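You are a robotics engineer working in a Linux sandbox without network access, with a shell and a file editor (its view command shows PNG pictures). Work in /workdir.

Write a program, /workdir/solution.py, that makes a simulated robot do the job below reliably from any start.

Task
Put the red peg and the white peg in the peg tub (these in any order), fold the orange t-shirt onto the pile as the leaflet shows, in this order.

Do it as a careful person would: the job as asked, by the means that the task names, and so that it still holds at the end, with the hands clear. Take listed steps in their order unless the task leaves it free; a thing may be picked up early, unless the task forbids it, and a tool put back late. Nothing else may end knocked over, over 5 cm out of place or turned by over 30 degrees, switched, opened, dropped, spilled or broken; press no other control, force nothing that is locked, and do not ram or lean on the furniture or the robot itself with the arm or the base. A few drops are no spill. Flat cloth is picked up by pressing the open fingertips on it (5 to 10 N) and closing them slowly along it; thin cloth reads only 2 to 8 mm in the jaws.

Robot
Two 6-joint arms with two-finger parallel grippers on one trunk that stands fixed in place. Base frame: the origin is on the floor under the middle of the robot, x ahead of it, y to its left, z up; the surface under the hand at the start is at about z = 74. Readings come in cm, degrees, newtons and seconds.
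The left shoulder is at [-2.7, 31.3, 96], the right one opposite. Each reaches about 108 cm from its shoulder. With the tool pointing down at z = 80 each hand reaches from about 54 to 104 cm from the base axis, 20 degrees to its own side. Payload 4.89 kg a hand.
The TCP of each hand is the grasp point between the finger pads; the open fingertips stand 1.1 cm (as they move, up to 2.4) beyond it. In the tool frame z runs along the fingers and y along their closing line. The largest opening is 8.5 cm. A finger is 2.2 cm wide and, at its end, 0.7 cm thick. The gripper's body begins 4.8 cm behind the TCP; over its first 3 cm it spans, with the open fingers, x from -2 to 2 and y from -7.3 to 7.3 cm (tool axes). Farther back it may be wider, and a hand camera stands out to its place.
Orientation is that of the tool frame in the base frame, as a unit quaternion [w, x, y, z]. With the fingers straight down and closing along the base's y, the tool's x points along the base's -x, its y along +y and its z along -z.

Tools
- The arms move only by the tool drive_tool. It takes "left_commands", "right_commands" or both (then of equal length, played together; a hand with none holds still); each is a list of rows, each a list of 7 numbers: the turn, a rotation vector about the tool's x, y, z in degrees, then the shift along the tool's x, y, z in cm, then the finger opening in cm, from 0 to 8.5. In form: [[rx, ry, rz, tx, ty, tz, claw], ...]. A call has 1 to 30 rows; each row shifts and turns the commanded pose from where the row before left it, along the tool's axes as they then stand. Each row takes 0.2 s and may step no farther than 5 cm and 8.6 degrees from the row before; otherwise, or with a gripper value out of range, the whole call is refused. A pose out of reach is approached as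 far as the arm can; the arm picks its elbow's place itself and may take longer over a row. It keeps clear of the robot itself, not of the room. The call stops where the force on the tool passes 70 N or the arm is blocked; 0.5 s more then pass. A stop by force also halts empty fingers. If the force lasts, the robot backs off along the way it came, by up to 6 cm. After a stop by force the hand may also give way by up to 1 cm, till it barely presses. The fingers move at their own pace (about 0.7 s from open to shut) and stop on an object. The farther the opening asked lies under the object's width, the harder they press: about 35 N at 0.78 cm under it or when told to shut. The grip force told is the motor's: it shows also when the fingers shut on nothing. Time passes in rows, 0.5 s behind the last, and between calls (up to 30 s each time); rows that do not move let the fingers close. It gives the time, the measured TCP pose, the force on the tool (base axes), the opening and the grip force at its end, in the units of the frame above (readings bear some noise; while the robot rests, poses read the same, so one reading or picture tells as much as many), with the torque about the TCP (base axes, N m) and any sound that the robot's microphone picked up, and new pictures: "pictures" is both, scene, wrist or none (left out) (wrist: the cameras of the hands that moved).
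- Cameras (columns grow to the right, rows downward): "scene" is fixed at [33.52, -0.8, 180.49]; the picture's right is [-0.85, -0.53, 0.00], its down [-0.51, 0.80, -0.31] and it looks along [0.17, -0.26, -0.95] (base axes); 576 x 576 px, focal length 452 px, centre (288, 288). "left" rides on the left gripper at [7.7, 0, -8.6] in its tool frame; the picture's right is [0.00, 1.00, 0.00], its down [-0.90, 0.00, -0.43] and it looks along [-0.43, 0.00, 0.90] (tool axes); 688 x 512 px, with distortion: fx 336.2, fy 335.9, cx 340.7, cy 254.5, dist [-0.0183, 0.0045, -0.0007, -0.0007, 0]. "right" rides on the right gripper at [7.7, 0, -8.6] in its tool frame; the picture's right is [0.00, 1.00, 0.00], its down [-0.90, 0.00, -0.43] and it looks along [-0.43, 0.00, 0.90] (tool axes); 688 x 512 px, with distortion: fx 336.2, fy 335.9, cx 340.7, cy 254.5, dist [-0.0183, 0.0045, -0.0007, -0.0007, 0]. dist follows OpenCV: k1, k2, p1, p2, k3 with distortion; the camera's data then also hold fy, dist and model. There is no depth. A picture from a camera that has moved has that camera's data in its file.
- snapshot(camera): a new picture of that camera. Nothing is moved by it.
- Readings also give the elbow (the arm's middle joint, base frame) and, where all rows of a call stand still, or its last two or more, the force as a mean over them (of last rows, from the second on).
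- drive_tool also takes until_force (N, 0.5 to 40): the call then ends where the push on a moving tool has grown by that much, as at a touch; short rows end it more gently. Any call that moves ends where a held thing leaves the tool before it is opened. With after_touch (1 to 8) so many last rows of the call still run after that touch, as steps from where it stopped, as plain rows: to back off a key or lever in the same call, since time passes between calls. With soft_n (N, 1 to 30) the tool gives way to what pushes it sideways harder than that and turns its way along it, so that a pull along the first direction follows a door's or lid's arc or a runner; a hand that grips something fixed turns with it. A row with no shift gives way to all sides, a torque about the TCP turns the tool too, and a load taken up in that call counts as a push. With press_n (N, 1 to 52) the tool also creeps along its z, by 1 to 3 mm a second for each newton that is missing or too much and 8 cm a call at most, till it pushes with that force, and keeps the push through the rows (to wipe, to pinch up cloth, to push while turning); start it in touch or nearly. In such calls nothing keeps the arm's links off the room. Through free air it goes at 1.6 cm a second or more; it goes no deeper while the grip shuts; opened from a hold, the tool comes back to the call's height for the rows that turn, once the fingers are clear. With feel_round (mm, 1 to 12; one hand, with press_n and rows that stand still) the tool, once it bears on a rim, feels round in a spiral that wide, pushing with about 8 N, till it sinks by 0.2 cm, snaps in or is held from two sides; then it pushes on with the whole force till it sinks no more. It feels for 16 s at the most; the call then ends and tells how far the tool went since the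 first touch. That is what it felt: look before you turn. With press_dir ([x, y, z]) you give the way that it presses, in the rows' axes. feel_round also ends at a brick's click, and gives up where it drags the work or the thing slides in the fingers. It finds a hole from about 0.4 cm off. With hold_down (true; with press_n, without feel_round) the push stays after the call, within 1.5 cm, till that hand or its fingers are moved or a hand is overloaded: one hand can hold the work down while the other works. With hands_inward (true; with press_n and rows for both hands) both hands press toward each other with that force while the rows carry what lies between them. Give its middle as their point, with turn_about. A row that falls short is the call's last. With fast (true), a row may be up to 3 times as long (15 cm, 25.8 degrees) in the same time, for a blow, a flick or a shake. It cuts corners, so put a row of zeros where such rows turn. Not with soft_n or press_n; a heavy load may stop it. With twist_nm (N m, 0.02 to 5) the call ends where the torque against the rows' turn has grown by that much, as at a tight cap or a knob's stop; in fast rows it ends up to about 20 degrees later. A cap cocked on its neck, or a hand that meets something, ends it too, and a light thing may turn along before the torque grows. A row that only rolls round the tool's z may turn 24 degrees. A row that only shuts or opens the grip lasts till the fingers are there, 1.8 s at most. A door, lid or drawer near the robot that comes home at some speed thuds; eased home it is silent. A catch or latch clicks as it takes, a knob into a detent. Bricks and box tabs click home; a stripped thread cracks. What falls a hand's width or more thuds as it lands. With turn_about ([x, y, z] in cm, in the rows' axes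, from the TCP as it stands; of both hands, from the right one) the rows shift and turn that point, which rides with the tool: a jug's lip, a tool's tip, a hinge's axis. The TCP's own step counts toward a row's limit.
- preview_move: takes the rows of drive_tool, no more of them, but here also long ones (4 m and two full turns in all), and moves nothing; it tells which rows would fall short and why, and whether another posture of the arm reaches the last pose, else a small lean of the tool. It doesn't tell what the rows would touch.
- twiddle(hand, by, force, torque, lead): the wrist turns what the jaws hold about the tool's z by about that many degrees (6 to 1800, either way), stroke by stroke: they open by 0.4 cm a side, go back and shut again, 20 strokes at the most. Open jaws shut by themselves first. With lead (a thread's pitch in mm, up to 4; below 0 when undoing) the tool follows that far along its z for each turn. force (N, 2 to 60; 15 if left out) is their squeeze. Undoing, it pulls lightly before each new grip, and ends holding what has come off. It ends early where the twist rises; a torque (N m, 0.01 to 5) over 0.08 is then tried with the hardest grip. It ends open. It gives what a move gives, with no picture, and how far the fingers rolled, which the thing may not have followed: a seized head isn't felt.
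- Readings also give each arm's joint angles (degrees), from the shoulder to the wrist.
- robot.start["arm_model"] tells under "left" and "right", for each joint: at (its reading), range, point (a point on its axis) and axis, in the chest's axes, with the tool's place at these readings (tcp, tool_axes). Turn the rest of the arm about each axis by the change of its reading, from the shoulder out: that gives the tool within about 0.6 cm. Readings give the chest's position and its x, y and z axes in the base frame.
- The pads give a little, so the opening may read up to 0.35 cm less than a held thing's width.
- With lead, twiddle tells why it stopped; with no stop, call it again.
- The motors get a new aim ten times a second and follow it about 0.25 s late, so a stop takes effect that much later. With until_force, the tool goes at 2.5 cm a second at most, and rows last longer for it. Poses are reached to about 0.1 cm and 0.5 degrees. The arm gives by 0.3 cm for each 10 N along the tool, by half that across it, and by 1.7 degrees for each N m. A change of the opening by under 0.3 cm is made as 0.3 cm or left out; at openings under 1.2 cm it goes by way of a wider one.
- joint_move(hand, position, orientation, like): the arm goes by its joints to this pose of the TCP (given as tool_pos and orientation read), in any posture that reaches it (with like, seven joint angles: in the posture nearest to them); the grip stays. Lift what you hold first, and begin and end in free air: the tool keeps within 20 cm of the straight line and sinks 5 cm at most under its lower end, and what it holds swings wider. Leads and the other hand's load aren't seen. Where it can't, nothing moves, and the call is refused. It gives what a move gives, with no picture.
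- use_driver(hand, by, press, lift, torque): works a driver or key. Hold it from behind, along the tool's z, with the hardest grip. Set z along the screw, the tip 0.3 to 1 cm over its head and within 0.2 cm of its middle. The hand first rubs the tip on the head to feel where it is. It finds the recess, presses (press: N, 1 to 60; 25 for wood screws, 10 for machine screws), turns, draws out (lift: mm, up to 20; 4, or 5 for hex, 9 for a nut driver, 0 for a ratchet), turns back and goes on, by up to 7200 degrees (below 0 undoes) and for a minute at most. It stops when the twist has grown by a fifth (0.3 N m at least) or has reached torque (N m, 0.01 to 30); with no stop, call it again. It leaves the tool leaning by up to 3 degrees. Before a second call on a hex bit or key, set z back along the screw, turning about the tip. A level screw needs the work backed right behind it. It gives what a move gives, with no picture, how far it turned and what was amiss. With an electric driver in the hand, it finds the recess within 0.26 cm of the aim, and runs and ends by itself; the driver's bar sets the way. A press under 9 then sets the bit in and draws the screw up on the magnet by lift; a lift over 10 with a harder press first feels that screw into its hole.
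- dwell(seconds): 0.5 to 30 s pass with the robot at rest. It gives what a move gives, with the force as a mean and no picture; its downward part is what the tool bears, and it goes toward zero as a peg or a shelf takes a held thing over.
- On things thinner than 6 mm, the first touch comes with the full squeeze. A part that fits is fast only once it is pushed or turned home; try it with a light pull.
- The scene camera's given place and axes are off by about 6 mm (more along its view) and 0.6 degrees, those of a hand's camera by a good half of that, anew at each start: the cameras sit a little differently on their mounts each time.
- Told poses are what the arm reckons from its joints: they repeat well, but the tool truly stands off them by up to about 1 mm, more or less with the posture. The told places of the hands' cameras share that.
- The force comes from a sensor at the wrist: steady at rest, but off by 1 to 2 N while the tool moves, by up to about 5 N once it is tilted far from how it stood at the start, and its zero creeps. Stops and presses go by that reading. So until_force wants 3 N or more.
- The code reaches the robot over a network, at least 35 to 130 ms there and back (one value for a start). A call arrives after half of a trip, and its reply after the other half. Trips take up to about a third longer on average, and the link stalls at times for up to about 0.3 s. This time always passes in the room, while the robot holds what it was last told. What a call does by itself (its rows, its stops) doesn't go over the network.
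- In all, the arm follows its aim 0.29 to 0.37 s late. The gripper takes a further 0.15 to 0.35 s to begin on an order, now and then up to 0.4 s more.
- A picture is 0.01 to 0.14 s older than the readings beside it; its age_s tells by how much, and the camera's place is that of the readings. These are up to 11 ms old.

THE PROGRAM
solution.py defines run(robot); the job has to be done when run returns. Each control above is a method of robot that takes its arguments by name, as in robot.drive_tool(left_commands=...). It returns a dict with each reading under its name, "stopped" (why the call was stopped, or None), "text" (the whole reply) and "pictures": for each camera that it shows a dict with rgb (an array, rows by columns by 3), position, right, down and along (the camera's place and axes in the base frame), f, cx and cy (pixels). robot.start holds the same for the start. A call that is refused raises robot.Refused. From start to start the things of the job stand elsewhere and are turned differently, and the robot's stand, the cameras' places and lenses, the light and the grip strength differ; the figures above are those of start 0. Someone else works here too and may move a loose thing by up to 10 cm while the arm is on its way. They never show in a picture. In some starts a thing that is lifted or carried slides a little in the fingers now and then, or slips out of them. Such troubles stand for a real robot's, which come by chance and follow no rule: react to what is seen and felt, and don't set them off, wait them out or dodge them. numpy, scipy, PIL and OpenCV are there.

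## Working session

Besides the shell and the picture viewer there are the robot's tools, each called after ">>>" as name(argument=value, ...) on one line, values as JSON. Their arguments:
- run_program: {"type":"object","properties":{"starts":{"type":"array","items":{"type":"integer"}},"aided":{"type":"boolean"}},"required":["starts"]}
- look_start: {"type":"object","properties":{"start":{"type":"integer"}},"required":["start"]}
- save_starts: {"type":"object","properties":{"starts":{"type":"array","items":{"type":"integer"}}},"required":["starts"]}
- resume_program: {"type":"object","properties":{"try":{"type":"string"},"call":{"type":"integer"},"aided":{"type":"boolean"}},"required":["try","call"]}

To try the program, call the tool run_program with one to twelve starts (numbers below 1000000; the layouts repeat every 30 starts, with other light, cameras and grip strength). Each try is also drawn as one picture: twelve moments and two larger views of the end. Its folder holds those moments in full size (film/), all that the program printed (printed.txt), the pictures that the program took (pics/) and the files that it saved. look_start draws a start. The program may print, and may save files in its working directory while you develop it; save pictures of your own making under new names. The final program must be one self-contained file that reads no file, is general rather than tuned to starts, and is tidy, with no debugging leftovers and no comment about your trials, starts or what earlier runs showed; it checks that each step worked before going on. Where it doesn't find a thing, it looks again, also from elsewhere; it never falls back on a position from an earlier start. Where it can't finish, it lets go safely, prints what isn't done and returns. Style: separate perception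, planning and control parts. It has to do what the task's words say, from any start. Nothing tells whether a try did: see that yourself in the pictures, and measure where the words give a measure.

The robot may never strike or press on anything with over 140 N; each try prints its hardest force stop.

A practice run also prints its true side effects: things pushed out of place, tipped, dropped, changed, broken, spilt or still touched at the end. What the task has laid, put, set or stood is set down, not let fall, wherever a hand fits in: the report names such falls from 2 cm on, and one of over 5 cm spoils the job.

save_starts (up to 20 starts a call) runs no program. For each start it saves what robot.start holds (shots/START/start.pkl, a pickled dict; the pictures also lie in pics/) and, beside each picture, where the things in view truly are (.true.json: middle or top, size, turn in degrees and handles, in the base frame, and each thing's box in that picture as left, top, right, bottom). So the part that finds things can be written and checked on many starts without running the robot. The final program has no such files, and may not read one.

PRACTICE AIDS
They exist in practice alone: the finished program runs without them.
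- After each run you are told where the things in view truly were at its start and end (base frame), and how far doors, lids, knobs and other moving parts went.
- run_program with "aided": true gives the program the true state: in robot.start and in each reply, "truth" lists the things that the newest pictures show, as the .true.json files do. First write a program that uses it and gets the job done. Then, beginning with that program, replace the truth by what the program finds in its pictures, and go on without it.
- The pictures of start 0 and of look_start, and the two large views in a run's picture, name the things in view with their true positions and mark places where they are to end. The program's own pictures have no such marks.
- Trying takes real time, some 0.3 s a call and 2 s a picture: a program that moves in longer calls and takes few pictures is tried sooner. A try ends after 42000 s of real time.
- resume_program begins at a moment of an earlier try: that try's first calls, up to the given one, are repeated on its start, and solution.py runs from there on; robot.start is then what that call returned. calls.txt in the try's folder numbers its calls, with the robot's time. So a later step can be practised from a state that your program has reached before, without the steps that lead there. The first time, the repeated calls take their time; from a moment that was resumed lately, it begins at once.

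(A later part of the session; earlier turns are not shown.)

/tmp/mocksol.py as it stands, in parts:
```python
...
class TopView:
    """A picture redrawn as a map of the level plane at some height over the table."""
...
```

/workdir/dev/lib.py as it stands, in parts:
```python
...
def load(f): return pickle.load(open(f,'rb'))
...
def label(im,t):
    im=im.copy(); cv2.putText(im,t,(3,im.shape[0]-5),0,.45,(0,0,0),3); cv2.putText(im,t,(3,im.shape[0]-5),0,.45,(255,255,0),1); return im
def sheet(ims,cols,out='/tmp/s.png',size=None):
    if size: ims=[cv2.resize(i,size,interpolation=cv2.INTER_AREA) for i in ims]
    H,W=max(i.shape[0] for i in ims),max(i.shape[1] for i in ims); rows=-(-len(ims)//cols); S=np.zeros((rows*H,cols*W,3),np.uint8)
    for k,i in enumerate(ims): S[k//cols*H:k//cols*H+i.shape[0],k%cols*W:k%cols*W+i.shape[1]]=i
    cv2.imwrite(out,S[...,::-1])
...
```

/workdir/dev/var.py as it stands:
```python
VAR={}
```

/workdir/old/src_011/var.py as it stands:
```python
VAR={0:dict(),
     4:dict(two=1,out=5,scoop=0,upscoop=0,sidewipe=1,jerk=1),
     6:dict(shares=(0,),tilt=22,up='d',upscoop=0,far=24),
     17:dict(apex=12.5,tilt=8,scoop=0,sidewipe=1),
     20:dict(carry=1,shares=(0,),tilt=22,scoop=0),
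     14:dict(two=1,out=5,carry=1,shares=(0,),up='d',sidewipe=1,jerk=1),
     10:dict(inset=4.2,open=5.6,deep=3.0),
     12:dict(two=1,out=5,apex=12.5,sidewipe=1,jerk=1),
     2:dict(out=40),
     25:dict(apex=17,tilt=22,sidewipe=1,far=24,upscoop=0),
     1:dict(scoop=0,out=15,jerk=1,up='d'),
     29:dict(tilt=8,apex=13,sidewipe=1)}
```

```bash
cd /workdir; cat src/20_perception.py
```

```text
# ---------------------------------------------------------------- perception: maps and masks

PIXEL = 0.2
FINGER_ROW = 298
# Ranges of hue, and the least saturation and brightness.
Colour = namedtuple('Colour', 'low high saturation brightness')
ORANGE, YELLOW = Colour(10, 43, 0.40, 0.12), Colour(39, 70, 0.42, 0.2)
BLUE, RED = Colour(204, 232, 0.30, 0.08), Colour(-22, 9, 0.42, 0.15)


def disc(radius):
    size = 2 * int(round(radius / PIXEL)) + 1
    return cv2.getStructuringElement(cv2.MORPH_ELLIPSE, (size, size))


def morph(mask, how, radius):
    return cv2.morphologyEx(mask.astype(np.uint8), how, disc(radius)) > 0


def filled(mask):
    outlines = cv2.findContours(mask.astype(np.uint8), cv2.RETR_EXTERNAL, cv2.CHAIN_APPROX_NONE)[0]
    return cv2.drawContours(np.zeros(mask.shape, np.uint8), outlines, -1, 1, -1) > 0


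def area(mask):
    return np.count_nonzero(mask) * PIXEL ** 2


def hull(points):
    return cv2.convexHull(np.float32(points))[:, 0].astype(float)


class TopView:
    """A picture redrawn as a map of the level plane at some height over the table."""

    def __init__(self, picture, centre, half, height):
        steps = np.arange(half, -half, -PIXEL)
        self.grid = np.stack(np.meshgrid(centre[0] + steps, centre[1] + steps, indexing='ij'), -1)
        rays = np.dstack([self.grid, np.full(self.grid.shape[:2], height)]) - picture['position']
        depth = np.maximum(rays @ picture['along'], 1e-3)
        x, y = rays @ picture['right'] / depth, rays @ picture['down'] / depth
        k1, k2, p1, p2, k3 = picture.get('dist', (0,) * 5)
        r2 = np.minimum(x * x + y * y, 4)
        gain = 1 + r2 * (k1 + r2 * (k2 + r2 * k3))
        column = picture['cx'] + picture['f'] * (x * gain + 2 * p1 * x * y + p2 * (r2 + 2 * x * x))
        row = picture['cy'] + picture.get('fy', picture['f']) * (y * gain + p1 * (r2 + 2 * y * y) + 2 * p2 * x * y)
        rows, columns = picture['rgb'].shape[:2]
        self.seen = ((r2 < 4) & (column >= 0) & (column <= columns - 1) & (row >= 0)
                     & (row <= (FINGER_ROW if picture['on_hand'] else rows - 1)))
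        rgb = cv2.remap(picture['rgb'], np.float32(column), np.float32(row), cv2.INTER_LINEAR,
                        borderMode=cv2.BORDER_REPLICATE)
        self.rgb = cv2.GaussianBlur(np.float32(rgb) / 255, (0, 0), 0.7)
        self.hue, self.saturation, self.brightness = cv2.split(cv2.cvtColor(self.rgb, cv2.COLOR_RGB2HSV))

    def shows(self, colour):
        return (self.seen & ((self.hue - colour.low) % 360 < colour.high - colour.low)
                & (self.saturation > colour.saturation) & (self.brightness > colour.brightness))

    def shirt_colour(self):
        """The shirt's orange in this picture: the brighter that is, the nearer it comes to the tub's yellow."""
        mask = self.patch(ORANGE, 120)
        hue = 0 if mask is None else np.median(self.hue[mask & self.shows(ORANGE)])
        return ORANGE._replace(high=max(36, hue + 8))

    def white_marks(self):
        """From 0 to 1: how much paler each point is than what lies round it."""
        pale = np.uint8(255 * self.rgb.min(-1))
        ground = cv2.medianBlur(pale, len(disc(3.2)))
        return np.clip((np.float32(pale) - ground) / (0.2 * np.percentile(pale[self.seen], 98) + 1), 0, 1)

    def patch(self, colour, least):
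        """The mask of a patch of a colour with its holes filled: a large one near the middle of the map.
        None if there is none of at least so many square cm."""
        mask = filled(morph(morph(self.shows(colour), cv2.MORPH_CLOSE, 0.4), cv2.MORPH_OPEN, 0.4))
        _, labels, stats, middles = cv2.connectedComponentsWithStats(mask.astype(np.uint8))
        areas = stats[1:, cv2.CC_STAT_AREA] * PIXEL ** 2
        off = np.linalg.norm(middles[1:] - len(mask) / 2, axis=1) / len(mask)
        merit = np.where(areas >= least, np.minimum(areas, 4 * least) / (1 + (4 * off) ** 2), 0)
        return labels == 1 + merit.argmax() if merit.any() else None

    def whole(self, mask):
        """Whether a thing lies all within what the picture shows."""
        unseen = ~self.seen
        unseen[[0, -1]] = unseen[:, [0, -1]] = True
        return not (morph(mask, cv2.MORPH_DILATE, 0.4) & unseen).any()

    def match(self, evidence, outline, angles, reach):
        """The frame, within reach of the map's middle, in which an outline best holds the evidence
        and has none round about it; and how well it does so, from 0 to 1."""
        size = int((np.linalg.norm(outline, axis=1).max() + 1.2) / PIXEL)
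        seen = np.float32(self.seen)
        evidence = np.float32(evidence) * seen
        allowed = np.linalg.norm(self.grid - self.grid.mean((0, 1)), axis=-1) < reach
        best = (None, -1.0)
        for angle in angles:
            corners = (size - Frame(0, angle).outer(outline) / PIXEL)[:, ::-1]
            inside = cv2.fillPoly(np.zeros((2 * size + 1,) * 2, np.uint8), [np.int32(corners * 16)], 1, shift=4)
            round_about = morph(inside, cv2.MORPH_DILATE, 1.0) & ~morph(inside, cv2.MORPH_DILATE, 0.2)
            means = []
            for zone in np.float32([inside, round_about]):
                total, shown = (cv2.filter2D(image, -1, zone / zone.sum(), borderType=cv2.BORDER_CONSTANT)[allowed]
                                for image in (evidence, seen))
                means.append(total / np.maximum(shown, max(0.1, 0.6 * shown.max())))
            score = means[0] - means[1]
            if score.max() > best[1]:
                best = (Frame(self.grid[allowed][score.argmax()], float(angle)), float(score.max()))
        return best


# ---------------------------------------------------------------- perception: the things

PILE_HEIGHT, TUB_HEIGHT, TUB_FLOOR, PEG_HEIGHT = 4.2, 5.0, 0.4, 1.6
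PEG_OUTLINE = np.array([(4.2, 0.3), (3.2, 0.65), (0, 0.75), (-4.2, 1.0), (-4.2, 0.65), (-0.8, 0.2), (-0.8, -0.2),
                        (-4.2, -0.65), (-4.2, -1.0), (0, -0.75), (3.2, -0.65), (4.2, -0.3)])


def find_layout(picture):
    """From the scene camera: the middles of the pile and of the heap, and a frame on the table's edge."""
    view = TopView(picture, (50, -10), 75, 3.0)
    masks = [view.patch(colour, 120) for colour in (BLUE, view.shirt_colour())]
    if any(mask is None for mask in masks):
        return None
    pile, heap = (view.grid[mask].mean(0) for mask in masks)
    frame = table_frame(picture, pile, round(heading(heap - pile)) - 90, 25, (9, 24))
    return frame and (pile, heap, frame)


def table_frame(picture, pile, angle, spread, distances):
    """A frame on the table's near edge, at one of some distances in front of the pile:
    the sharpest straight step from the grey floor or the dark front to the top."""
    view = TopView(picture, Frame(pile, angle).outer([0, 15]), 48, 0.0)
    red, green, blue = cv2.split(view.rgb)
    greenness = (green - (red + blue) / 2) / (red + green + blue + 0.05)
    bare = view.seen & (np.abs(Frame(pile, angle).local(view.grid) - [15, 20]) < [16, 12]).all(-1)
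    if not bare.any():
        return None
    likeness = np.clip(np.minimum(1 + (greenness - np.median(greenness[bare])) / 0.025,
                                  (green / np.median(green[bare]) - 0.5) / 0.25), 0, 1)
    likeness[~view.seen] = np.nan
    inward = np.arange(-distances[1] - 1, 1 - distances[0], PIXEL)
    band = np.stack(np.meshgrid(inward, np.arange(-18, 50, 0.5), indexing='ij'), -1)
    best = (0.35, None)
    for trial in angle + np.arange(-spread, spread + 0.1, 0.5):
        cells = np.float32(view.grid[0, 0] - Frame(pile, trial).outer(band)) / PIXEL
        strip = cv2.remap(likeness, cells[..., 1], cells[..., 0], cv2.INTER_NEAREST, borderValue=np.nan)
        steps = convolve1d(strip, np.repeat([1, -1], 5) / 5, axis=0, mode='constant', cval=np.nan)
        score = np.nansum(steps, 1) / np.maximum(np.isfinite(steps).sum(1), 50)
        if score.max() > best[0]:
            best = (score.max(), Frame(Frame(pile, trial).outer([inward[score.argmax()] + PIXEL / 2, 10]), trial))
    return best[1]


def upright_box(points, angle, height):
    """The box round some points whose sides follow their outline, headed within 45 degrees of angle."""
    outline = hull(points)
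    edges = np.roll(outline, -1, 0) - outline
    lengths, headings = np.linalg.norm(edges, axis=1), np.array([heading(edge) for edge in edges])
    angle += wrap(cv2.minAreaRect(np.float32(points))[2] - angle, 90)
    for _ in range(3):
        off = wrap(headings - angle, 90)
        angle += np.average(off, weights=lengths * (np.abs(off) < 8) + 1e-6)
    low, high = np.percentile(Frame(0, angle).local(points), [0.1, 99.9], axis=0)
    return Box(Frame(Frame(0, angle).outer((low + high) / 2), angle), (high - low) / 2 + PIXEL / 2, height)


def find_box(picture, near, colour, least, height):
    view = TopView(picture, near, 28, height)
    mask = view.patch(colour, least)
    return upright_box(view.grid[mask], 0.0, height) if mask is not None and view.whole(mask) else None


def find_pile(picture, near):
    """The pile's box, with its rounded edges, which lie in shade."""
    pile = find_box(picture, near, BLUE, 150, PILE_HEIGHT)
    return pile and replace(pile, half=pile.half + [0.8, 0.55])


def find_tub(picture, near):
    """The tub's box, headed along its length."""
    tub = find_box(picture, near, YELLOW, 80, TUB_HEIGHT)
    if tub and tub.half[1] > tub.half[0]:
        return Box(Frame(tub.frame.origin, tub.frame.angle + 90), tub.half[::-1], tub.height)
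    return tub


def tub_shift(picture, tub):
    """How far the tub stands from where it was, by a picture that shows a part of it."""
    view = TopView(picture, tub.frame.origin, 22, tub.height)
    mask = view.patch(YELLOW, 25)
    if mask is None:
        return None
    frame, score = view.match(mask, tub.frame.local(tub.corners), tub.frame.angle + np.arange(-45, 46, 5), 12)
    return frame.origin - tub.frame.origin if score > 0.6 else None


def find_peg(picture, colour, near, reach, floor, angles=range(0, 360, 8)):
    """The frame of a peg that lies on a level floor, within reach of a point."""
    view = TopView(picture, near, reach + 6, floor + 0.8 * PEG_HEIGHT)
    if not view.seen.any():
        return None
    evidence = view.shows(RED) if colour == 'red' else view.white_marks() * (view.saturation < 0.4)
    frame, _ = view.match(evidence, PEG_OUTLINE, angles, reach)
    frame, score = view.match(evidence, PEG_OUTLINE, frame.angle + np.arange(-6, 7, 2), reach)
    return frame if score > 0.45 else None


def peg_in_tub(picture, colour, tub):
    view = TopView(picture, tub.frame.origin, 12, TUB_FLOOR + PEG_HEIGHT)
    white = view.seen & (view.saturation < 0.38) & (view.brightness > 0.25)
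    inside = morph(filled(morph(view.shows(YELLOW), cv2.MORPH_CLOSE, 1.4)), cv2.MORPH_ERODE, 0.6)
    return area((view.shows(RED) if colour == 'red' else white) & inside) > 3.5


# ---------------------------------------------------------------- perception: the shirt

def find_shirt(picture, near, height):
    """The points that the shirt covers, if it is all in view."""
    view = TopView(picture, near, 38, height)
    mask = view.patch(view.shirt_colour(), 150)
    return view.grid[mask] if mask is not None and view.whole(mask) else None


def shows_print(view, mask):
    pale = morph(mask, cv2.MORPH_ERODE, 1.6) & (view.saturation < 0.3)
    return area(morph(pale, cv2.MORPH_OPEN, 0.6)) > 15


def find_print(picture, near):
    """Whether the print shows on the spread shirt; None if the shirt doesn't."""
    view = TopView(picture, near, 38, 0.4)
    mask = view.patch(view.shirt_colour(), 150)
    return None if mask is None else shows_print(view, mask)


def find_packet(picture, near, height):
    """The points that the folded shirt covers, and whether its print shows."""
    view = TopView(picture, near, 38, height)
    mask = view.patch(view.shirt_colour(), 150)
    if mask is None or not view.whole(mask):
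        return None
    mask = cv2.fillConvexPoly(np.zeros(mask.shape, np.uint8), cv2.convexHull(cv2.findNonZero(np.uint8(mask))), 1) > 0
    return view.grid[mask], shows_print(view, mask)


def common(points, others):
    return points[np.isin(points @ [1, 1j], others @ [1, 1j])]


def extreme(points, direction):
    """The middle of the few points that lie farthest in a direction."""
    along = points @ unit(direction)
    return points[along > along.max() - 0.25].mean(0)


def extents(points, axis, stations):
    """The least and the greatest other coordinate of the points at each station along an axis."""
    rows = [points[np.abs(points[:, axis] - station) < 0.3, 1 - axis] for station in stations]
    return np.array([(row.min(), row.max()) if len(row) else (np.nan, np.nan) for row in rows]).T


def straight_line(x, y):
    """The slope and offset of the line that most of the points follow."""
    x, y = x[np.isfinite(y)], y[np.isfinite(y)]
    if len(x) < 8:
        raise Trouble('the shirt has no straight side')
    line = np.polyfit(x, y, 1)
    for scale in (1.0, 0.5, 0.3, 0.3):
        line = np.polyfit(x, y, 1, w=1 / (1 + ((y - np.polyval(line, x)) / scale) ** 2))
    return line


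def is_heap(points):
    return np.ptp(points[:, 1]) < 35 and len(points) * PIXEL ** 2 < 1000


def sleeve_ends(points):
    """The two ends of a heap's longest diameter, the left one first."""
    outline = hull(points)
    gaps = cdist(outline, outline)
    return sorted(outline[list(np.unravel_index(gaps.argmax(), gaps.shape))], key=lambda p: -p[1])


class Outline:
    """The shirt seen from above, in a frame that runs from the middle of its near end along its middle line.
    Its sides are straight for so far from that end. With a guide, only one side is: the one that follows
    this line (slope, offset) in the frame."""

    def __init__(self, points, angle, straight, guide=None):
        self.frame = Frame(points.mean(0), angle)
        for _ in range(4):
            local = self.frame.local(points)
            near = np.percentile(local[:, 0], 2) - 0.5
            stations = np.arange(near + 3, min(near + straight, local[:, 0].max() - 4), 0.5)
            right, left = extents(local, 0, stations)
            if guide is None:
                middle = (left + right) / 2
            else:
                middle = (left if guide[1] > 0 else right) - np.polyval(guide, stations - near)
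            slope, offset = straight_line(stations, middle)
            self.frame = Frame(self.frame.outer([near, offset + slope * near]),
                               self.frame.angle + np.degrees(np.arctan(slope)))
        self.width = float(np.nanmedian(left - right))
        near_end = extents(self.frame.local(points), 1, np.arange(-7, 7.1, 0.5))[0]
        self.frame.origin = self.frame.outer([np.nanmedian(near_end), 0])
        self.points = self.frame.local(points)
        self.length = float(self.points[:, 0].max())

    @property
    def middle(self):
        return Frame(self.frame.outer([self.length / 2, 0]), self.frame.angle)

    def head_for_neck(self):
        """Turns the frame towards the neck, which lies between the middle line and the middle of the collar's tips."""
        stations = np.arange(-9, 9.1, 0.25)
        far = np.nan_to_num(extents(self.points, 1, stations)[1], nan=self.length - 4)
        middles, halves = np.meshgrid(np.arange(-2.5, 2.6, 0.1), np.arange(3.9, 4.9, 0.3))
        peaks = 0
        for side in (1, -1):
            inside, tip, outside = (np.interp(middles + side * (halves + step), stations, far) for step in (-2, 0, 1.6))
            peaks = peaks + tip - (inside + np.maximum(outside, tip - 1.6)) / 2
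        neck = 0.55 * np.average(middles, weights=np.exp(6 * (peaks - peaks.max()))) - 0.2
        turn = heading([self.length, neck])
        self.frame, self.points = Frame(self.frame.origin, self.frame.angle + turn), Frame(0, turn).local(self.points)
        return self

    def corner(self, side):
        """A corner of the near end: where its line meets that of the side."""
        edge = side * np.nanmedian(self.edge(side, np.arange(1.5, 4.6, 0.5)))
        return np.array([np.nanmedian(extents(self.points, 1, edge - side * np.arange(1, 3.1, 0.5))[0]), edge])

    def edge(self, side, stations):
        """How far a side lies from the middle line at some distances from the near end."""
        return side * extents(self.points, 0, stations)[int(side > 0)]

    def side_line(self, side):
        stations = np.arange(3, 22.5, 0.5)
        return straight_line(stations, side * self.edge(side, stations))

    def collar_tips(self, side):
        """Two points of the far end, so far to the left and to the right of the collar's middle."""
        across = self.points[:, 1]
        tips = [extreme(self.points[np.abs(across - station) < 2.2], (1, 0)) for station in (side, -side)]
        middle = np.clip((tips[0][1] + tips[1][1]) / 2, -1.2, 1.2)
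        return np.array([[tips[0][0], middle + side], [tips[1][0], middle - side]])

    def lies_open(self, slack):
        """Whether the body is spread with both shoulders out and its sides straight, whatever the sleeves do."""
        shoulders = extents(self.points, 1, np.array([-0.3, -0.2, 0.2, 0.3]) * self.width)[1]
        sides = extents(self.points, 0, np.arange(2, 0.6 * self.width))
        return bool(self.length > 1.27 * self.width - 1.5 * slack and self.length - shoulders.min() < 3.5 + 2 * slack
                    and np.abs(np.abs(sides) - self.width / 2).max() < 1.3 + slack)


def left_behind(picture, sweep, floor):
    """How many square cm of the shirt lie where a finger has swept. The frame is at the pinch and heads outward."""
    view = TopView(dict(picture, on_hand=False), sweep.origin, 9, floor + 0.1)
    swept = (np.abs(sweep.local(view.grid) - [4.8, 0]) < [2.4, 3.0]).all(-1)
    return area(morph(view.shows(ORANGE), cv2.MORPH_OPEN, 0.2) & swept)


def side_edges(view, mask, frame, stations):
    """Where the cloth ends to the right and to the left of a frame's first axis, about some stations along it;
    nan where that is hidden or out of the picture."""
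    local = frame.local(view.grid)
    bare = view.seen & ~mask & (view.brightness > 0.25 * np.median(view.brightness[mask]))
    found = ([], [])
    for station in stations:
        row = np.abs(local[..., 0] - station) < 0.75 * PIXEL
        cloth, beside = local[row & mask, 1], local[row & bare, 1]
        for side, edges in zip((-1, 1), found) if len(cloth) > 20 else ():
            edge = (side * cloth).max()
            if np.count_nonzero(np.abs(side * beside - edge - 0.6) < 0.6) > 3:
                edges.append(side * edge)
    return np.array([np.median(edges) if len(edges) > 2 else np.nan for edges in found])


def close_view(picture, centre, height):
    """A map from a hand that holds the shirt, and the shirt's mask in it; None if it shows too little of the shirt."""
    view = TopView(dict(picture, on_hand=False), centre, 20, height)
    mask = morph(morph(view.shows(view.shirt_colour()), cv2.MORPH_CLOSE, 0.4), cv2.MORPH_OPEN, 0.4)
    return (view, mask) if area(mask) > 40 else None


def strip_width(picture, line):
    """How wide the shirt is about the origin of a frame that runs along it; nan if the picture doesn't show that."""
    found = close_view(picture, line.origin, 0.9)
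    return np.ptp(side_edges(*found, line, np.arange(-6, 6.1, 0.5))) if found else np.nan


def collar_shift(pictures, collar):
    """How far the collar end of the shirt lies from a frame on its tips, by pictures taken while the hem is held up.
    None if they don't show it."""
    views = [TopView(dict(picture, on_hand=False), collar.outer([-4, 0]), 20, 0.6) for picture in pictures]
    shown = [view.shows(view.shirt_colour()) for view in views]
    local = collar.local(views[0].grid)
    mask = morph(np.any(shown, 0), cv2.MORPH_OPEN, 0.4) & (np.abs(local + [3, 0]) < [9, 17]).all(-1)
    if area(mask) < 80:
        return None
    points = local[mask]
    right, left = extents(points, 0, points[:, 0].max() - np.arange(5, 8.1, 0.5))
    middle = np.nanmedian(left + right) / 2
    tips = [points[side * (points[:, 1] - middle) > 2, 0].max(initial=-np.inf) for side in (1, -1)]
    shift = np.array([np.mean(tips), middle])
    return shift @ collar.axes if abs(tips[0] - tips[1]) < 3.5 and np.abs(shift).max() < 5 else None
```

```bash
cd /workdir; sleep 120; cat /tmp/replay.log; tail -n +17 /tmp/replay/020_start345.txt; for s in 333 355 348; do echo == $s; cat /tmp/replay/020_start$s.txt; done; grep -n -i "tub" runs/019_start323/log.txt | cut -c1-200 | head
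```

```text
  pile [15.7, -11.5] 9.3 [23.0, 19.0] tub [41.4, -11.4]
  packet 170_left.png up False floor 0.0 [7.6, 24.4] -1.2 len 22.3 w 19.2 tips [[23.2, 6.1], [23.0, -6.1]]
  plan 170_left.png cost 30.2 pen 0.0 {'l': ([16.4, 30.4, 1.6, -91.2, -16.0, 0.3], -1.0), 'r': ([16.0, 18.2, 1.6, 88.8, -15.7, 12.3], -1.0)} to [14.0, 20.0, -90.0]
  packet 189_left.png up True floor 0.0 [13.8, 18.0] -84.7 len 21.4 w 19.9 tips [[21.3, 5.9], [21.1, -6.3]]
  plan 189_left.png cost 16.1 pen 0.0 {'l': ([20.3, 10.9, 1.6, -174.7, -9.4, 15.2], -85.0), 'r': ([8.2, 9.9, 1.6, 5.3, 14.5, 17.4], -85.0)} to [15.7, -11.5, 9.3]
  packet 205_right.png up True floor 4.2 [16.7, -12.3] 12.3 len 22.3 w 20.6 tips [[22.2, 5.9], [22.1, -6.3]] edges [1.1, -2.6] [0.6, -0.1] ['its edges are off those of the pile']
  plan 205_right.png cost 4.7 pen 0.0 {'l': ([23.5, -4.7, 5.0, -77.7, -4.2, -9.1], 12.0), 'r': ([26.1, -16.7, 5.0, 102.3, -5.9, -1.3], 12.0)} to [15.7, -11.5, 9.3]
  packet 223_right.png up True floor 4.2 [15.9, -11.8] 11.7 len 22.0 w 20.6 tips [[21.5, 6.1], [21.8, -6.1]] edges [0.5, -2.0] [-0.2, 0.5] ['its size is not that of the pile']
Not done: fold the shirt onto the pile (the shirt is folded, but its size is not that of the pile).
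== 333
  pile [15.9, -10.3] 8.4 [23.1, 19.0] tub 
-- peg
  pile [15.8, -10.2] 7.1 [23.0, 19.1] tub [41.0, -4.3]
-- flat
  plan 068_right.png cost 29.7 pen 0.0 {'l': ([13.7, 37.5, 1.0, -26.3, 14.3, -7.1], 214.0), 'r': ([25.4, 22.0, 1.0, 93.7, -1.8, 27.9], 214.0)} to [18.0, 27.7, 0.0]
  plan 086_left.png cost 105.9 pen 5.0 {'l': ([7.4, 41.4, 0.7, 80.5, 0.7, 3.9], 170.0), 'r': ([3.3, 17.3, 0.7, 80.5, 1.3, 7.9], 170.0)} to [22.2, 27.7, 0.0]
-- side
  plan 119_left.png cost 11.0 pen 0.0 {'r': ([32.9, 7.1, 0.7, 2.3, 3.8, 5.2], 272.0), 'l': ([4.2, 13.5, 0.7, 2.3, -0.2, 5.0], 272.0)} to [23.3, 14.8, 2.3]
  meas 134_left.png [-0.2, 12.5] 9.1 len 43.8 w 24.7 L [15.3, 15.2, 15.4, 15.2, 15.3, 15.3, 19.2, 18.2] R [8.0, 9.5, 9.2, 9.4, 9.6, 10.1, 10.8, 11.2]
  plan 134_left.png cost 77.9 pen 60.0 {'l': ([29.9, 35.8, 0.7, 7.2, 44.3, 0.6], 97.0)} to [21.6, 15.3, 7.2]
  meas 149_left.png [1.2, 14.3] 3.9 len 41.8 w 20.5 L [7.7, 15.4, 12.8, 10.7, 9.7, 8.6, 9.7, 10.3] R [7.4, 8.9, 9.0, 8.8, 8.7, 8.7, 9.0, 9.1]
  plan 149_left.png cost 1.9 pen 0.0 {'l': ([6.4, 29.3, 0.7, 3.9, 0.3, -5.0], 94.0)} to [22.0, 15.7, 3.9]
  meas 163_left.png [-0.4, 14.3] 3.7 len 43.4 w 17.9 L [7.3, 8.8, 9.2, 9.1, 9.0, 9.3, 9.8, 10.0] R [7.6, 9.1, 8.8, 8.8, 8.9, 8.8, 9.1, 9.2]
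-- hem
  meas 166_left.png [-0.4, 14.3] 4.4 len 43.5 w 18.0 L [7.5, 8.9, 9.1, 9.0, 8.8, 9.0, 9.4, 9.6] R [7.6, 9.2, 8.9, 8.9, 9.1, 9.1, 9.5, 9.5]
  plan 166_left.png cost 6.1 pen 0.0 {'l': ([0.8, 20.7, 1.0, -85.6, 5.6, -7.6], 184.0), 'r': ([0.6, 8.4, 1.0, 94.4, 4.4, 8.4], 184.0)} to [6.3, 14.8, 4.4]
  meas 183_left.png [-3.6, 13.2] 1.1 len 23.9 w 18.8 L [9.0, 9.1, 9.4, 9.5, 9.2, nan, nan, nan] R [8.8, 9.5, 9.4, 9.5, 7.6, nan, nan, nan]
-- stack
  pile [15.8, -10.2] 8.4 [23.0, 19.0] tub [41.0, -4.3]
  packet 190_left.png up False floor 0.0 [8.7, 13.4] 1.6 len 24.6 w 19.0 tips [[23.3, 5.9], [22.5, -6.3]]
  plan 190_left.png cost 65.2 pen 0.0 {'l': ([16.9, 19.6, 1.7, -88.4, -16.2, 7.6], 2.0), 'r': ([16.9, 7.4, 1.6, -88.4, -17.0, 35.5], 2.0)} to [15.8, -10.2, 8.4]
pictures used up
== 355
  pile [15.2, -9.0] 3.3 [22.5, 18.5] tub 
-- peg
  pile [15.1, -8.9] 2.5 [22.4, 18.6] tub [39.4, -4.5]
-- flat
  plan 068_right.png cost 79.0 pen 60.0 {'l': ([22.5, 30.4, 1.0, 65.3, 15.1, 32.7], 215.0)} to [13.0, 24.3, 0.0]
  plan 081_left.png cost 30.9 pen 4.0 {'l': ([9.9, 36.4, 1.0, 88.4, 0.5, 16.0], 208.0), 'r': ([20.9, 16.4, 1.0, 118.4, -9.5, 17.6], 208.0)} to [14.0, 27.3, 0.0]
  plan 098_left.png cost 151.2 pen 18.0 {'l': ([8.5, 37.4, 0.7, 87.7, 0.3, 8.0], 178.0), 'r': ([7.5, 12.3, 0.7, 87.7, 0.3, 8.0], 178.0)} to [22.2, 27.3, 0.0]
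  plan 115_left.png cost 150.7 pen 18.0 {'l': ([3.2, 41.7, 0.7, 90.3, -0.0, 4.0], 180.0), 'r': ([3.3, 14.7, 0.7, 90.3, -0.0, 8.0], 180.0)} to [22.2, 27.3, 0.0]
-- side
  plan 136_left.png cost 6.9 pen 0.0 {'r': ([29.1, 4.6, 0.7, -7.7, 4.6, 4.4], 262.0), 'l': ([2.5, 13.1, 0.7, -7.7, 0.7, 5.0], 262.0)} to [19.6, 10.6, -7.7]
  meas 150_right.png [-1.2, 12.7] 0.1 len 40.0 w 24.8 L [15.7, 15.3, 15.7, 15.5, 14.7, 18.1, 21.1, 11.7] R [8.1, 8.9, 9.5, 9.9, 10.1, 10.5, 10.7, 9.3]
  plan 150_right.png cost 91.2 pen 69.0 {'l': ([28.2, 31.6, 0.7, 15.1, 43.7, 6.8], 90.0)} to [18.8, 12.7, 0.1]
  meas 166_left.png [-1.8, 13.4] -3.0 len 41.4 w 18.6 L [11.6, 13.7, 9.3, 8.2, 8.5, 8.5, 9.0, 9.2] R [8.0, 8.8, 9.3, 9.8, 10.2, 10.3, 10.7, 11.4]
  plan 166_left.png cost 1.9 pen 0.0 {'l': ([1.9, 24.9, 0.7, -3.0, -0.3, -5.0], 87.0)} to [18.9, 12.3, -3.0]
  meas 180_left.png [-2.1, 13.8] -3.7 len 41.5 w 18.1 L [7.1, 7.8, 8.5, 8.4, 8.3, 8.5, 9.0, 9.3] R [8.2, 8.9, 9.4, 9.8, 10.1, 10.4, 10.7, 11.3]
-- hem
  meas 183_left.png [-2.1, 13.5] -4.6 len 41.6 w 18.4 L [7.3, 8.3, 9.1, 9.1, 9.3, 9.3, 9.9, 10.3] R [7.8, 8.4, 8.8, 9.2, 9.4, 9.5, 9.7, 10.4]
  plan 183_left.png cost 7.7 pen 0.0 {'l': ([0.3, 19.1, 1.0, -94.6, 4.3, -8.4], 175.0), 'r': ([0.3, 7.7, 1.0, 85.4, 5.6, 7.6], 175.0)} to [5.8, 12.8, -4.6]
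  meas 199_left.png [-3.2, 12.4] -1.6 len 21.2 w 19.4 L [8.9, 9.4, 10.0, 10.1, nan, nan, nan, nan] R [8.9, 9.2, 9.6, 10.3, nan, nan, nan, nan]
-- stack
  pile [15.0, -8.9] 3.0 [22.4, 18.6] tub [39.4, -4.5]
  packet 206_left.png up False floor 0.0 [6.7, 12.1] -1.4 len 21.5 w 19.6 tips [[22.7, 6.6], [22.3, -5.6]]
== 348
  pile [15.2, -9.4] -5.8 [23.1, 19.0] tub 
-- peg
  pile [15.1, -9.4] -5.9 [23.0, 19.0] tub [37.4, -8.2]
-- flat
  plan 067_right.png cost 54.7 pen 4.0 {'l': ([11.8, 34.1, 1.0, -12.0, 11.7, -2.5], 228.0), 'r': ([26.4, 22.2, 1.0, 108.0, -14.9, 45.6], 228.0)} to [14.0, 26.0, 0.0]
  plan 086_left.png cost 135.2 pen 5.0 {'l': ([10.3, 38.7, 0.7, 89.9, 0.0, 16.0], 180.0), 'r': ([10.2, 12.5, 0.7, 89.9, 0.0, 8.0], 180.0)} to [22.2, 26.0, 0.0]
-- side
  plan 107_left.png cost 13.7 pen 0.0 {'r': ([31.9, 6.0, 0.7, 0.1, 4.0, 5.0], 270.0), 'l': ([4.2, 11.4, 0.7, 0.1, -0.0, 5.0], 270.0)} to [22.9, 12.2, 0.1]
  meas 122_left.png [-0.3, 11.8] 2.2 len 43.0 w 23.8 L [15.4, 15.8, 15.8, 15.8, 15.6, 17.6, 19.4, 19.2] R [7.3, 8.1, 8.1, 8.2, 8.0, 8.2, 8.4, 8.8]
  plan 122_left.png cost 93.8 pen 69.0 {'l': ([30.7, 31.6, 0.7, 16.8, 47.3, 9.3], 92.0)} to [21.2, 12.5, 1.8]
  meas 137_left.png [0.6, 12.4] 2.2 len 42.4 w 20.6 L [9.2, 14.8, 13.0, 10.7, 8.3, 8.9, 9.3, 9.5] R [7.2, 8.0, 8.0, 8.2, 8.0, 8.0, 8.1, 8.3]
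  plan 137_left.png cost 1.9 pen 0.0 {'l': ([6.3, 26.9, 0.7, 2.2, 0.2, -5.0], 92.0)} to [21.8, 13.2, 2.2]
  meas 151_left.png [-0.2, 12.5] 2.2 len 43.0 w 16.8 L [8.6, 8.5, 8.9, 9.1, 9.3, 9.5, 9.5, 9.3] R [7.4, 8.0, 8.0, 8.2, 8.0, 7.9, 8.3, 8.3]
-- hem
  meas 155_left.png [-0.2, 12.7] 3.1 len 43.1 w 17.3 L [8.4, 8.1, 8.4, 8.6, 8.7, 8.8, 8.8, 8.5] R [7.6, 8.3, 8.4, 8.6, 8.5, 8.6, 8.9, 9.2]
  plan 155_left.png cost 7.3 pen 0.0 {'l': ([1.0, 19.1, 1.0, -86.9, 5.4, -7.7], 183.0), 'r': ([0.6, 7.0, 1.0, 93.1, 4.6, 8.3], 183.0)} to [6.1, 13.1, 3.1]
  meas 172_left.png [-3.0, 12.2] 0.6 len 22.2 w 17.8 L [8.8, 9.0, 8.9, 8.9, 5.2, nan, nan, nan] R [8.8, 9.0, 8.9, 8.9, 5.6, nan, nan, nan]
-- stack
  pile [15.1, -9.4] -5.9 [22.9, 19.0] tub [37.4, -8.2]
  packet 178_left.png up False floor 0.0 [7.5, 12.3] 0.6 len 22.3 w 18.0 tips [[23.2, 6.0], [22.9, -6.2]]
```

```bash
cd /workdir; cat dev/mk.sh; cat src/9*.py 2>/dev/null | head -0; ls dev src; cat dev/instr.py
```

```text
cd /workdir
python3 -c "
import pickle
L=pickle.load(open('dev/layouts.pkl','rb'))
print('LAY=',{k:(float(v['th']),round(float(v['a0']),1),round(float(v['b0']),1),v['T']['orange t-shirt']['centre'][:2],v['T']['pile']['centre'][:2],v['T']['pile']['yaw']) for k,v in L.items()})" > /tmp/lay.py
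cat src/[1-5]*.py dev/instr.py /tmp/lay.py dev/var.py "$@" > ${OUT:-solution.py}
dev:
arm.py
base.py
carry.py
chain.py
chain2.py
col.py
e1.py
e2.py
e3.py
e4.py
e5.py
e6.py
ed.py
instr.py
layouts.pkl
layouts.py
lib.py
mk.sh
mock0.py
mock1.py
mock2.py
mockall.sh
ortho.py
py
replay.py
sheet.py
t_layout.py
var.py

src:
10_geometry.py
20_perception.py
30_routes.py
35_moves.py
40_control.py
50_job.py


# ---- dev only
import time, pickle, traceback
LOG=open('log.txt','w'); T0=time.time()
def print(*a):
    LOG.write(' '.join(str(x) for x in a)+'\n'); LOG.flush()
def r1(x): return np.round(np.array(x,float),1).tolist()
CAP=30000
class Cap(Exception): pass
_drive=Hands.drive
def drive(s,rows,**how):
    st=_drive(s,rows,**how); S=s.spots(rows)
    print(f"  t={s.reading['time']:.1f} real={time.time()-T0:.0f} n={len(next(iter(rows.values())))} {how or ''} {'STOP '+str(st) if st else ''}",*[f"{h[0]}:{r1(S[h])} w={s.width(h)} F={s.reading[h+'_wrist_force']}" for h in rows])
    if time.time()-T0>CAP and not MOCK: raise Cap()
    return st
Hands.drive=drive
NPIC=[0]; TRUTH={}; TAG=['survey']; V={}
SHORT={'stowing the pegs':'peg','spreading the sleeves':'s1','laying the shirt flat':'s2','folding a side in':'s3','folding the hem up':'s4','turning the shirt over':'s5','tucking a side in':'s3t','squaring the shirt':'s6'}
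def picture(s,camera,name=''):
    r=s.robot.snapshot(camera=camera); p=dict(r['pictures'][camera])
    p.update({axis:s.frame.direction(p[axis]) for axis in ('right','down','along')},position=s.frame.place(p['position']),on_hand=camera in HANDS)
    tr={}
    for o in r.get('truth') or []:
        d={k:(s.frame.place(v) if k in('centre','neck','top') else [s.frame.place(c) for c in v] if k.endswith('corners') else v-s.frame.angle if k=='yaw' else v) for k,v in o.items()}
        n=o['name']
        if 'centre' not in o: n+=' top'
        elif n.startswith('folded'): n='pile' if o['centre'][2]>76 else 'pile0'
        tr[n]=d
    TRUTH.update(tr); NPIC[0]+=1; name=SHORT.get(TAG[0],TAG[0])+name; print('   picture',NPIC[0],name,camera)
    if 'orange t-shirt' in tr and name[0]=='s' and name!='survey': print('   truth',name,{k:(r1(v) if k!='lies_open' else v) for k,v in tr['orange t-shirt'].items() if k not in('name','box')})
    if not MOCK: pickle.dump(dict(p,truth=tr,frame=(s.frame.origin,s.frame.angle),time=r.get('time'),spots=s.spots()),open(f'p{NPIC[0]:03d}_{name}_{camera}.pkl','wb'))
    return p
Hands.picture=picture; MOCK=[]
def hook(cls,name):
    def deco(f):
        old=getattr(cls,name); setattr(cls,name,lambda s,*a,**k:f(old,s,*a,**k))
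    return deco
@hook(Hands,'can_follow')
def _(old,s,legs):
    pm=s.robot.preview_move; said=[]
    class R:
        Refused=s.robot.Refused
        def preview_move(_,**k):
            try: r=pm(**k)
            except R.Refused as e: print('   PREVIEW refused',e); raise
            if 'every row is in reach' not in r['text']: print('   PREVIEW',r['text'][:700])
            return r
    robot,s.robot=s.robot,R()
    try: return old(s,legs)
    finally: s.robot=robot
@hook(Router,'best_plan')
def _(old,s,start,moves):
    t=time.time(); p=old(s,start,moves)
    print('   plan',SHORT.get(TAG[0],TAG[0]),s.gap,*(('cost',round(p.cost,1),'pen',round(p.move.penalty,1),{h[0]:r1([*k.point,k.closing]) for h,k in p.move.holds.items()},'to',r1([*p.move.result.frame.origin,p.move.result.frame.angle])) if p else ('NONE',)),f'{time.time()-t:.1f}s'); LAST[0]=p or LAST[0]; return p
LAST=[None]
@hook(Job,'approach')
def _(old,s,moves):
    p=old(s,moves); LAST[0]=p
    if MOCK: MOCK[0].planned(p,s)
    return p
@hook(Hands,'pinch')
def _(old,s,hands,harder):
    if V.get('pics',1) and not MOCK:
        for h in hands: s.picture(h,'x0')
    ok=old(s,hands,harder)
    if V.get('pics',1) and not MOCK:
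        for h in hands: s.picture(h,'x1')
    return ok
@hook(Hands,'let_go')
def _(old,s,hands,opening,rise):
    if V.get('pics',1) and not MOCK and TAG[0][:4]!='stow':
        for h in hands: s.picture(h,'x2')
    old(s,hands,opening,rise)
    if MOCK: MOCK[0].done(LAST[0],s)
@hook(Hands,'follow')
def _(old,s,tracks,*a,**k):
    r=old(s,tracks,*a,**k)
    if not MOCK and LAST[0] and tracks is LAST[0].legs.get('swing'): s.picture('scene','swing')
    return r
_lb=left_behind
def left_behind(*a):
    r=0 if MOCK else _lb(*a); print('   LEFT BEHIND',round(r,1)); return r
_sw=strip_width
def strip_width(*a):
    r=np.nan if MOCK else _sw(*a); print('STRIP',round(r,1)); return r
_cs=collar_shift
def collar_shift(pics,collar):
    r=None if MOCK else _cs(pics,collar); print('AIM',r1(collar.origin),r1(collar.angle),'shift',r is not None and r1(r)); return r
@hook(Job,'measure')
def _(old,s,*a,**k):
    o=old(s,*a,**k); r,l=extents(o.points,0,np.arange(2,o.length-1,4.))
    print('MEAS',SHORT.get(TAG[0],TAG[0]),r1(o.frame.origin),round(o.frame.angle,1),'len',r1(o.length),'\n     left',r1(l),'\n     right',r1(r)); return o
@hook(Outline,'head_for_neck')
def _(old,s):
    a=s.frame.angle; o=old(s); print('NECK',r1(o.frame.origin),round(o.frame.angle,1),'turn',round(o.frame.angle-a,1)); return o
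@hook(Job,'see_packet')
def _(old,s):
    k,o=old(s); P=s.boxes['pile']; st=np.arange(2,o.length-1,4.); W=s.place.frame
    print('MEAS',SHORT.get(TAG[0],TAG[0]),'up',k.face_up,'floor',k.floor,'at',r1(o.middle.origin),r1(o.frame.angle),'off goal',r1(W.local(o.middle.origin)),r1(wrap(o.frame.angle-W.angle)),'len',r1(o.length),'tips',r1(k.tips),*(['misfit',r1(edge_misfit(o,P)),faults(o,P)] if k.floor else []),'\n     left',r1(o.edge(1,st)),'\n     right',r1(-o.edge(-1,st))); return k,o
@hook(Job,'see_pile')
def _(old,s):
    p=old(s); print('PILE',r1(p.frame.origin),r1(p.frame.angle),r1(2*p.half),'true',*([r1(TRUTH['pile']['centre']),r1(wrap(TRUTH['pile']['yaw']+90,180))] if 'pile' in TRUTH else [])); return p
@hook(Job,'see_pegs')
def _(old,s,cs):
    r=old(s,cs)
    for c,(p,f) in r.items(): T=TRUTH.get(c+' peg'); print('PEG',c,r1(p.origin),r1(p.angle),f,'true',*([r1(T['centre']),r1(T['yaw'])] if T else []))
    return r
@hook(Job,'survey')
def _(old,s):
    old(s); k=min(LAY,key=lambda k:np.linalg.norm(s.hands.frame.outer(s.place.frame.origin)-LAY[k][3])+np.linalg.norm(s.hands.frame.outer(s.pile_place)-LAY[k][4]))
    V.update(VAR.get(k,{})); print('LAYOUT',k,V,'frame',r1(s.hands.frame.angle),'arms',[r1(a.base[:2]) for a in s.arms.values()])
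_run=run
def run(robot):
    try: _run(robot)
    except Cap: print('CAPPED')
    except Exception: print(traceback.format_exc())
    print('END')
@hook(Router,'plan')
def _(old,s,start,move,*a):
    p=old(s,start,move,*a)
    if V.get('verbose'): print('      try',SHORT.get(TAG[0],TAG[0]),round(move.penalty,1),{h[0]:r1([*k.point,k.closing]) for h,k in move.holds.items()},p and round(p.cost,1))
    return p
@hook(Router,'plan')
def _(old,s,start,move,*a):
    p=old(s,start,move,*a)
    if V.get('why')==SHORT.get(TAG[0]) and p is None:
        legs=s.refined(move)
        for hand,hold in move.holds.items():
            keys=[hold.key(hold.hover,.5),hold.key(0,30)]+[k for l in legs.values() for k in l[hand]]
            for q in (90,-90):
                b=s.arms[hand].bearing(hold.point); y=b+wrap(hold.closing+q-b)
                print('        why',round(move.penalty,1),hand,round(y),[len(s.options(hand,k,y+k.turn).spots) for k in keys])
    return p

_repeat=Job.repeat
def repeat(name,*a,**k):
    TAG[0]=name; return _repeat(name,*a,**k)
Job.repeat=staticmethod(repeat)
@hook(Job,'open_heap')
def _(old,s,p):
    TAG[0]='spreading the sleeves'
    try: return old(s,p)
    finally: pass
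_hm=hem_moves
def hem_moves(*a):
    TAG[0]='laying the shirt flat'; return _hm(*a)

def _tb(old,s):
    try: return old(s)
    except Trouble: raise
    except Exception: print(traceback.format_exc()); raise
for _n in ('survey','stow_pegs','fold_shirt'): hook(Job,_n)(_tb)
```

```bash
cd /workdir; cat > /tmp/st.py <<'EOF'
from lib import *
import lib
def ortho(p,centre,half,h,px):
    old=lib.PIXEL; lib.PIXEL=1/px; v=TopView(dict(p,on_hand=False),centre,half,h); lib.PIXEL=old
    return np.uint8(np.clip(v.rgb*v.seen[...,None],0,1)*255).copy()
rows=[]
for s in sys.argv[1:]:
    rec=load(f'/tmp/replay/020_start{s}.pkl'); P=[r for r in rec if r[0]=='pic' and r[1] in('flat','side','hem','stack') and r[3]['position'][2]>24]
    ims=[label(ortho(r[3],(19,13),30,.8,4.6),f'{s} {r[1]} {r[2][:5]}') for r in P[3:]]
    rows.append(ims)
n=6
ims=sum([r+[r[0]*0]*(-len(r)%n) for r in rows],[]); sheet(ims,n)
EOF
sleep 45; ls /tmp/replay; dev/py /tmp/st.py 345 333 355; tail -4 /tmp/replay/020_start355.txt /tmp/replay/020_start348.txt
```

```text
020_start333.pkl
020_start333.txt
020_start345.pkl
020_start345.txt
020_start348.txt
020_start353.pkl
020_start353.txt
020_start355.txtTraceback (most recent call last):
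  File "/tmp/st.py", line 8, in <module>
    rec=load(f'/tmp/replay/020_start{s}.pkl'); P=[r for r in rec if r[0]=='pic' and r[1] in('flat','side','hem','stack') and r[3]['position'][2]>24]
  File "/workdir/dev/lib.py", line 6, in load
    def load(f): return pickle.load(open(f,'rb'))
                                    ~~~~^^^^^^^^
FileNotFoundError: [Errno 2] No such file or directory: '/tmp/replay/020_start355.pkl'
tail: option used in invalid context -- 4
```

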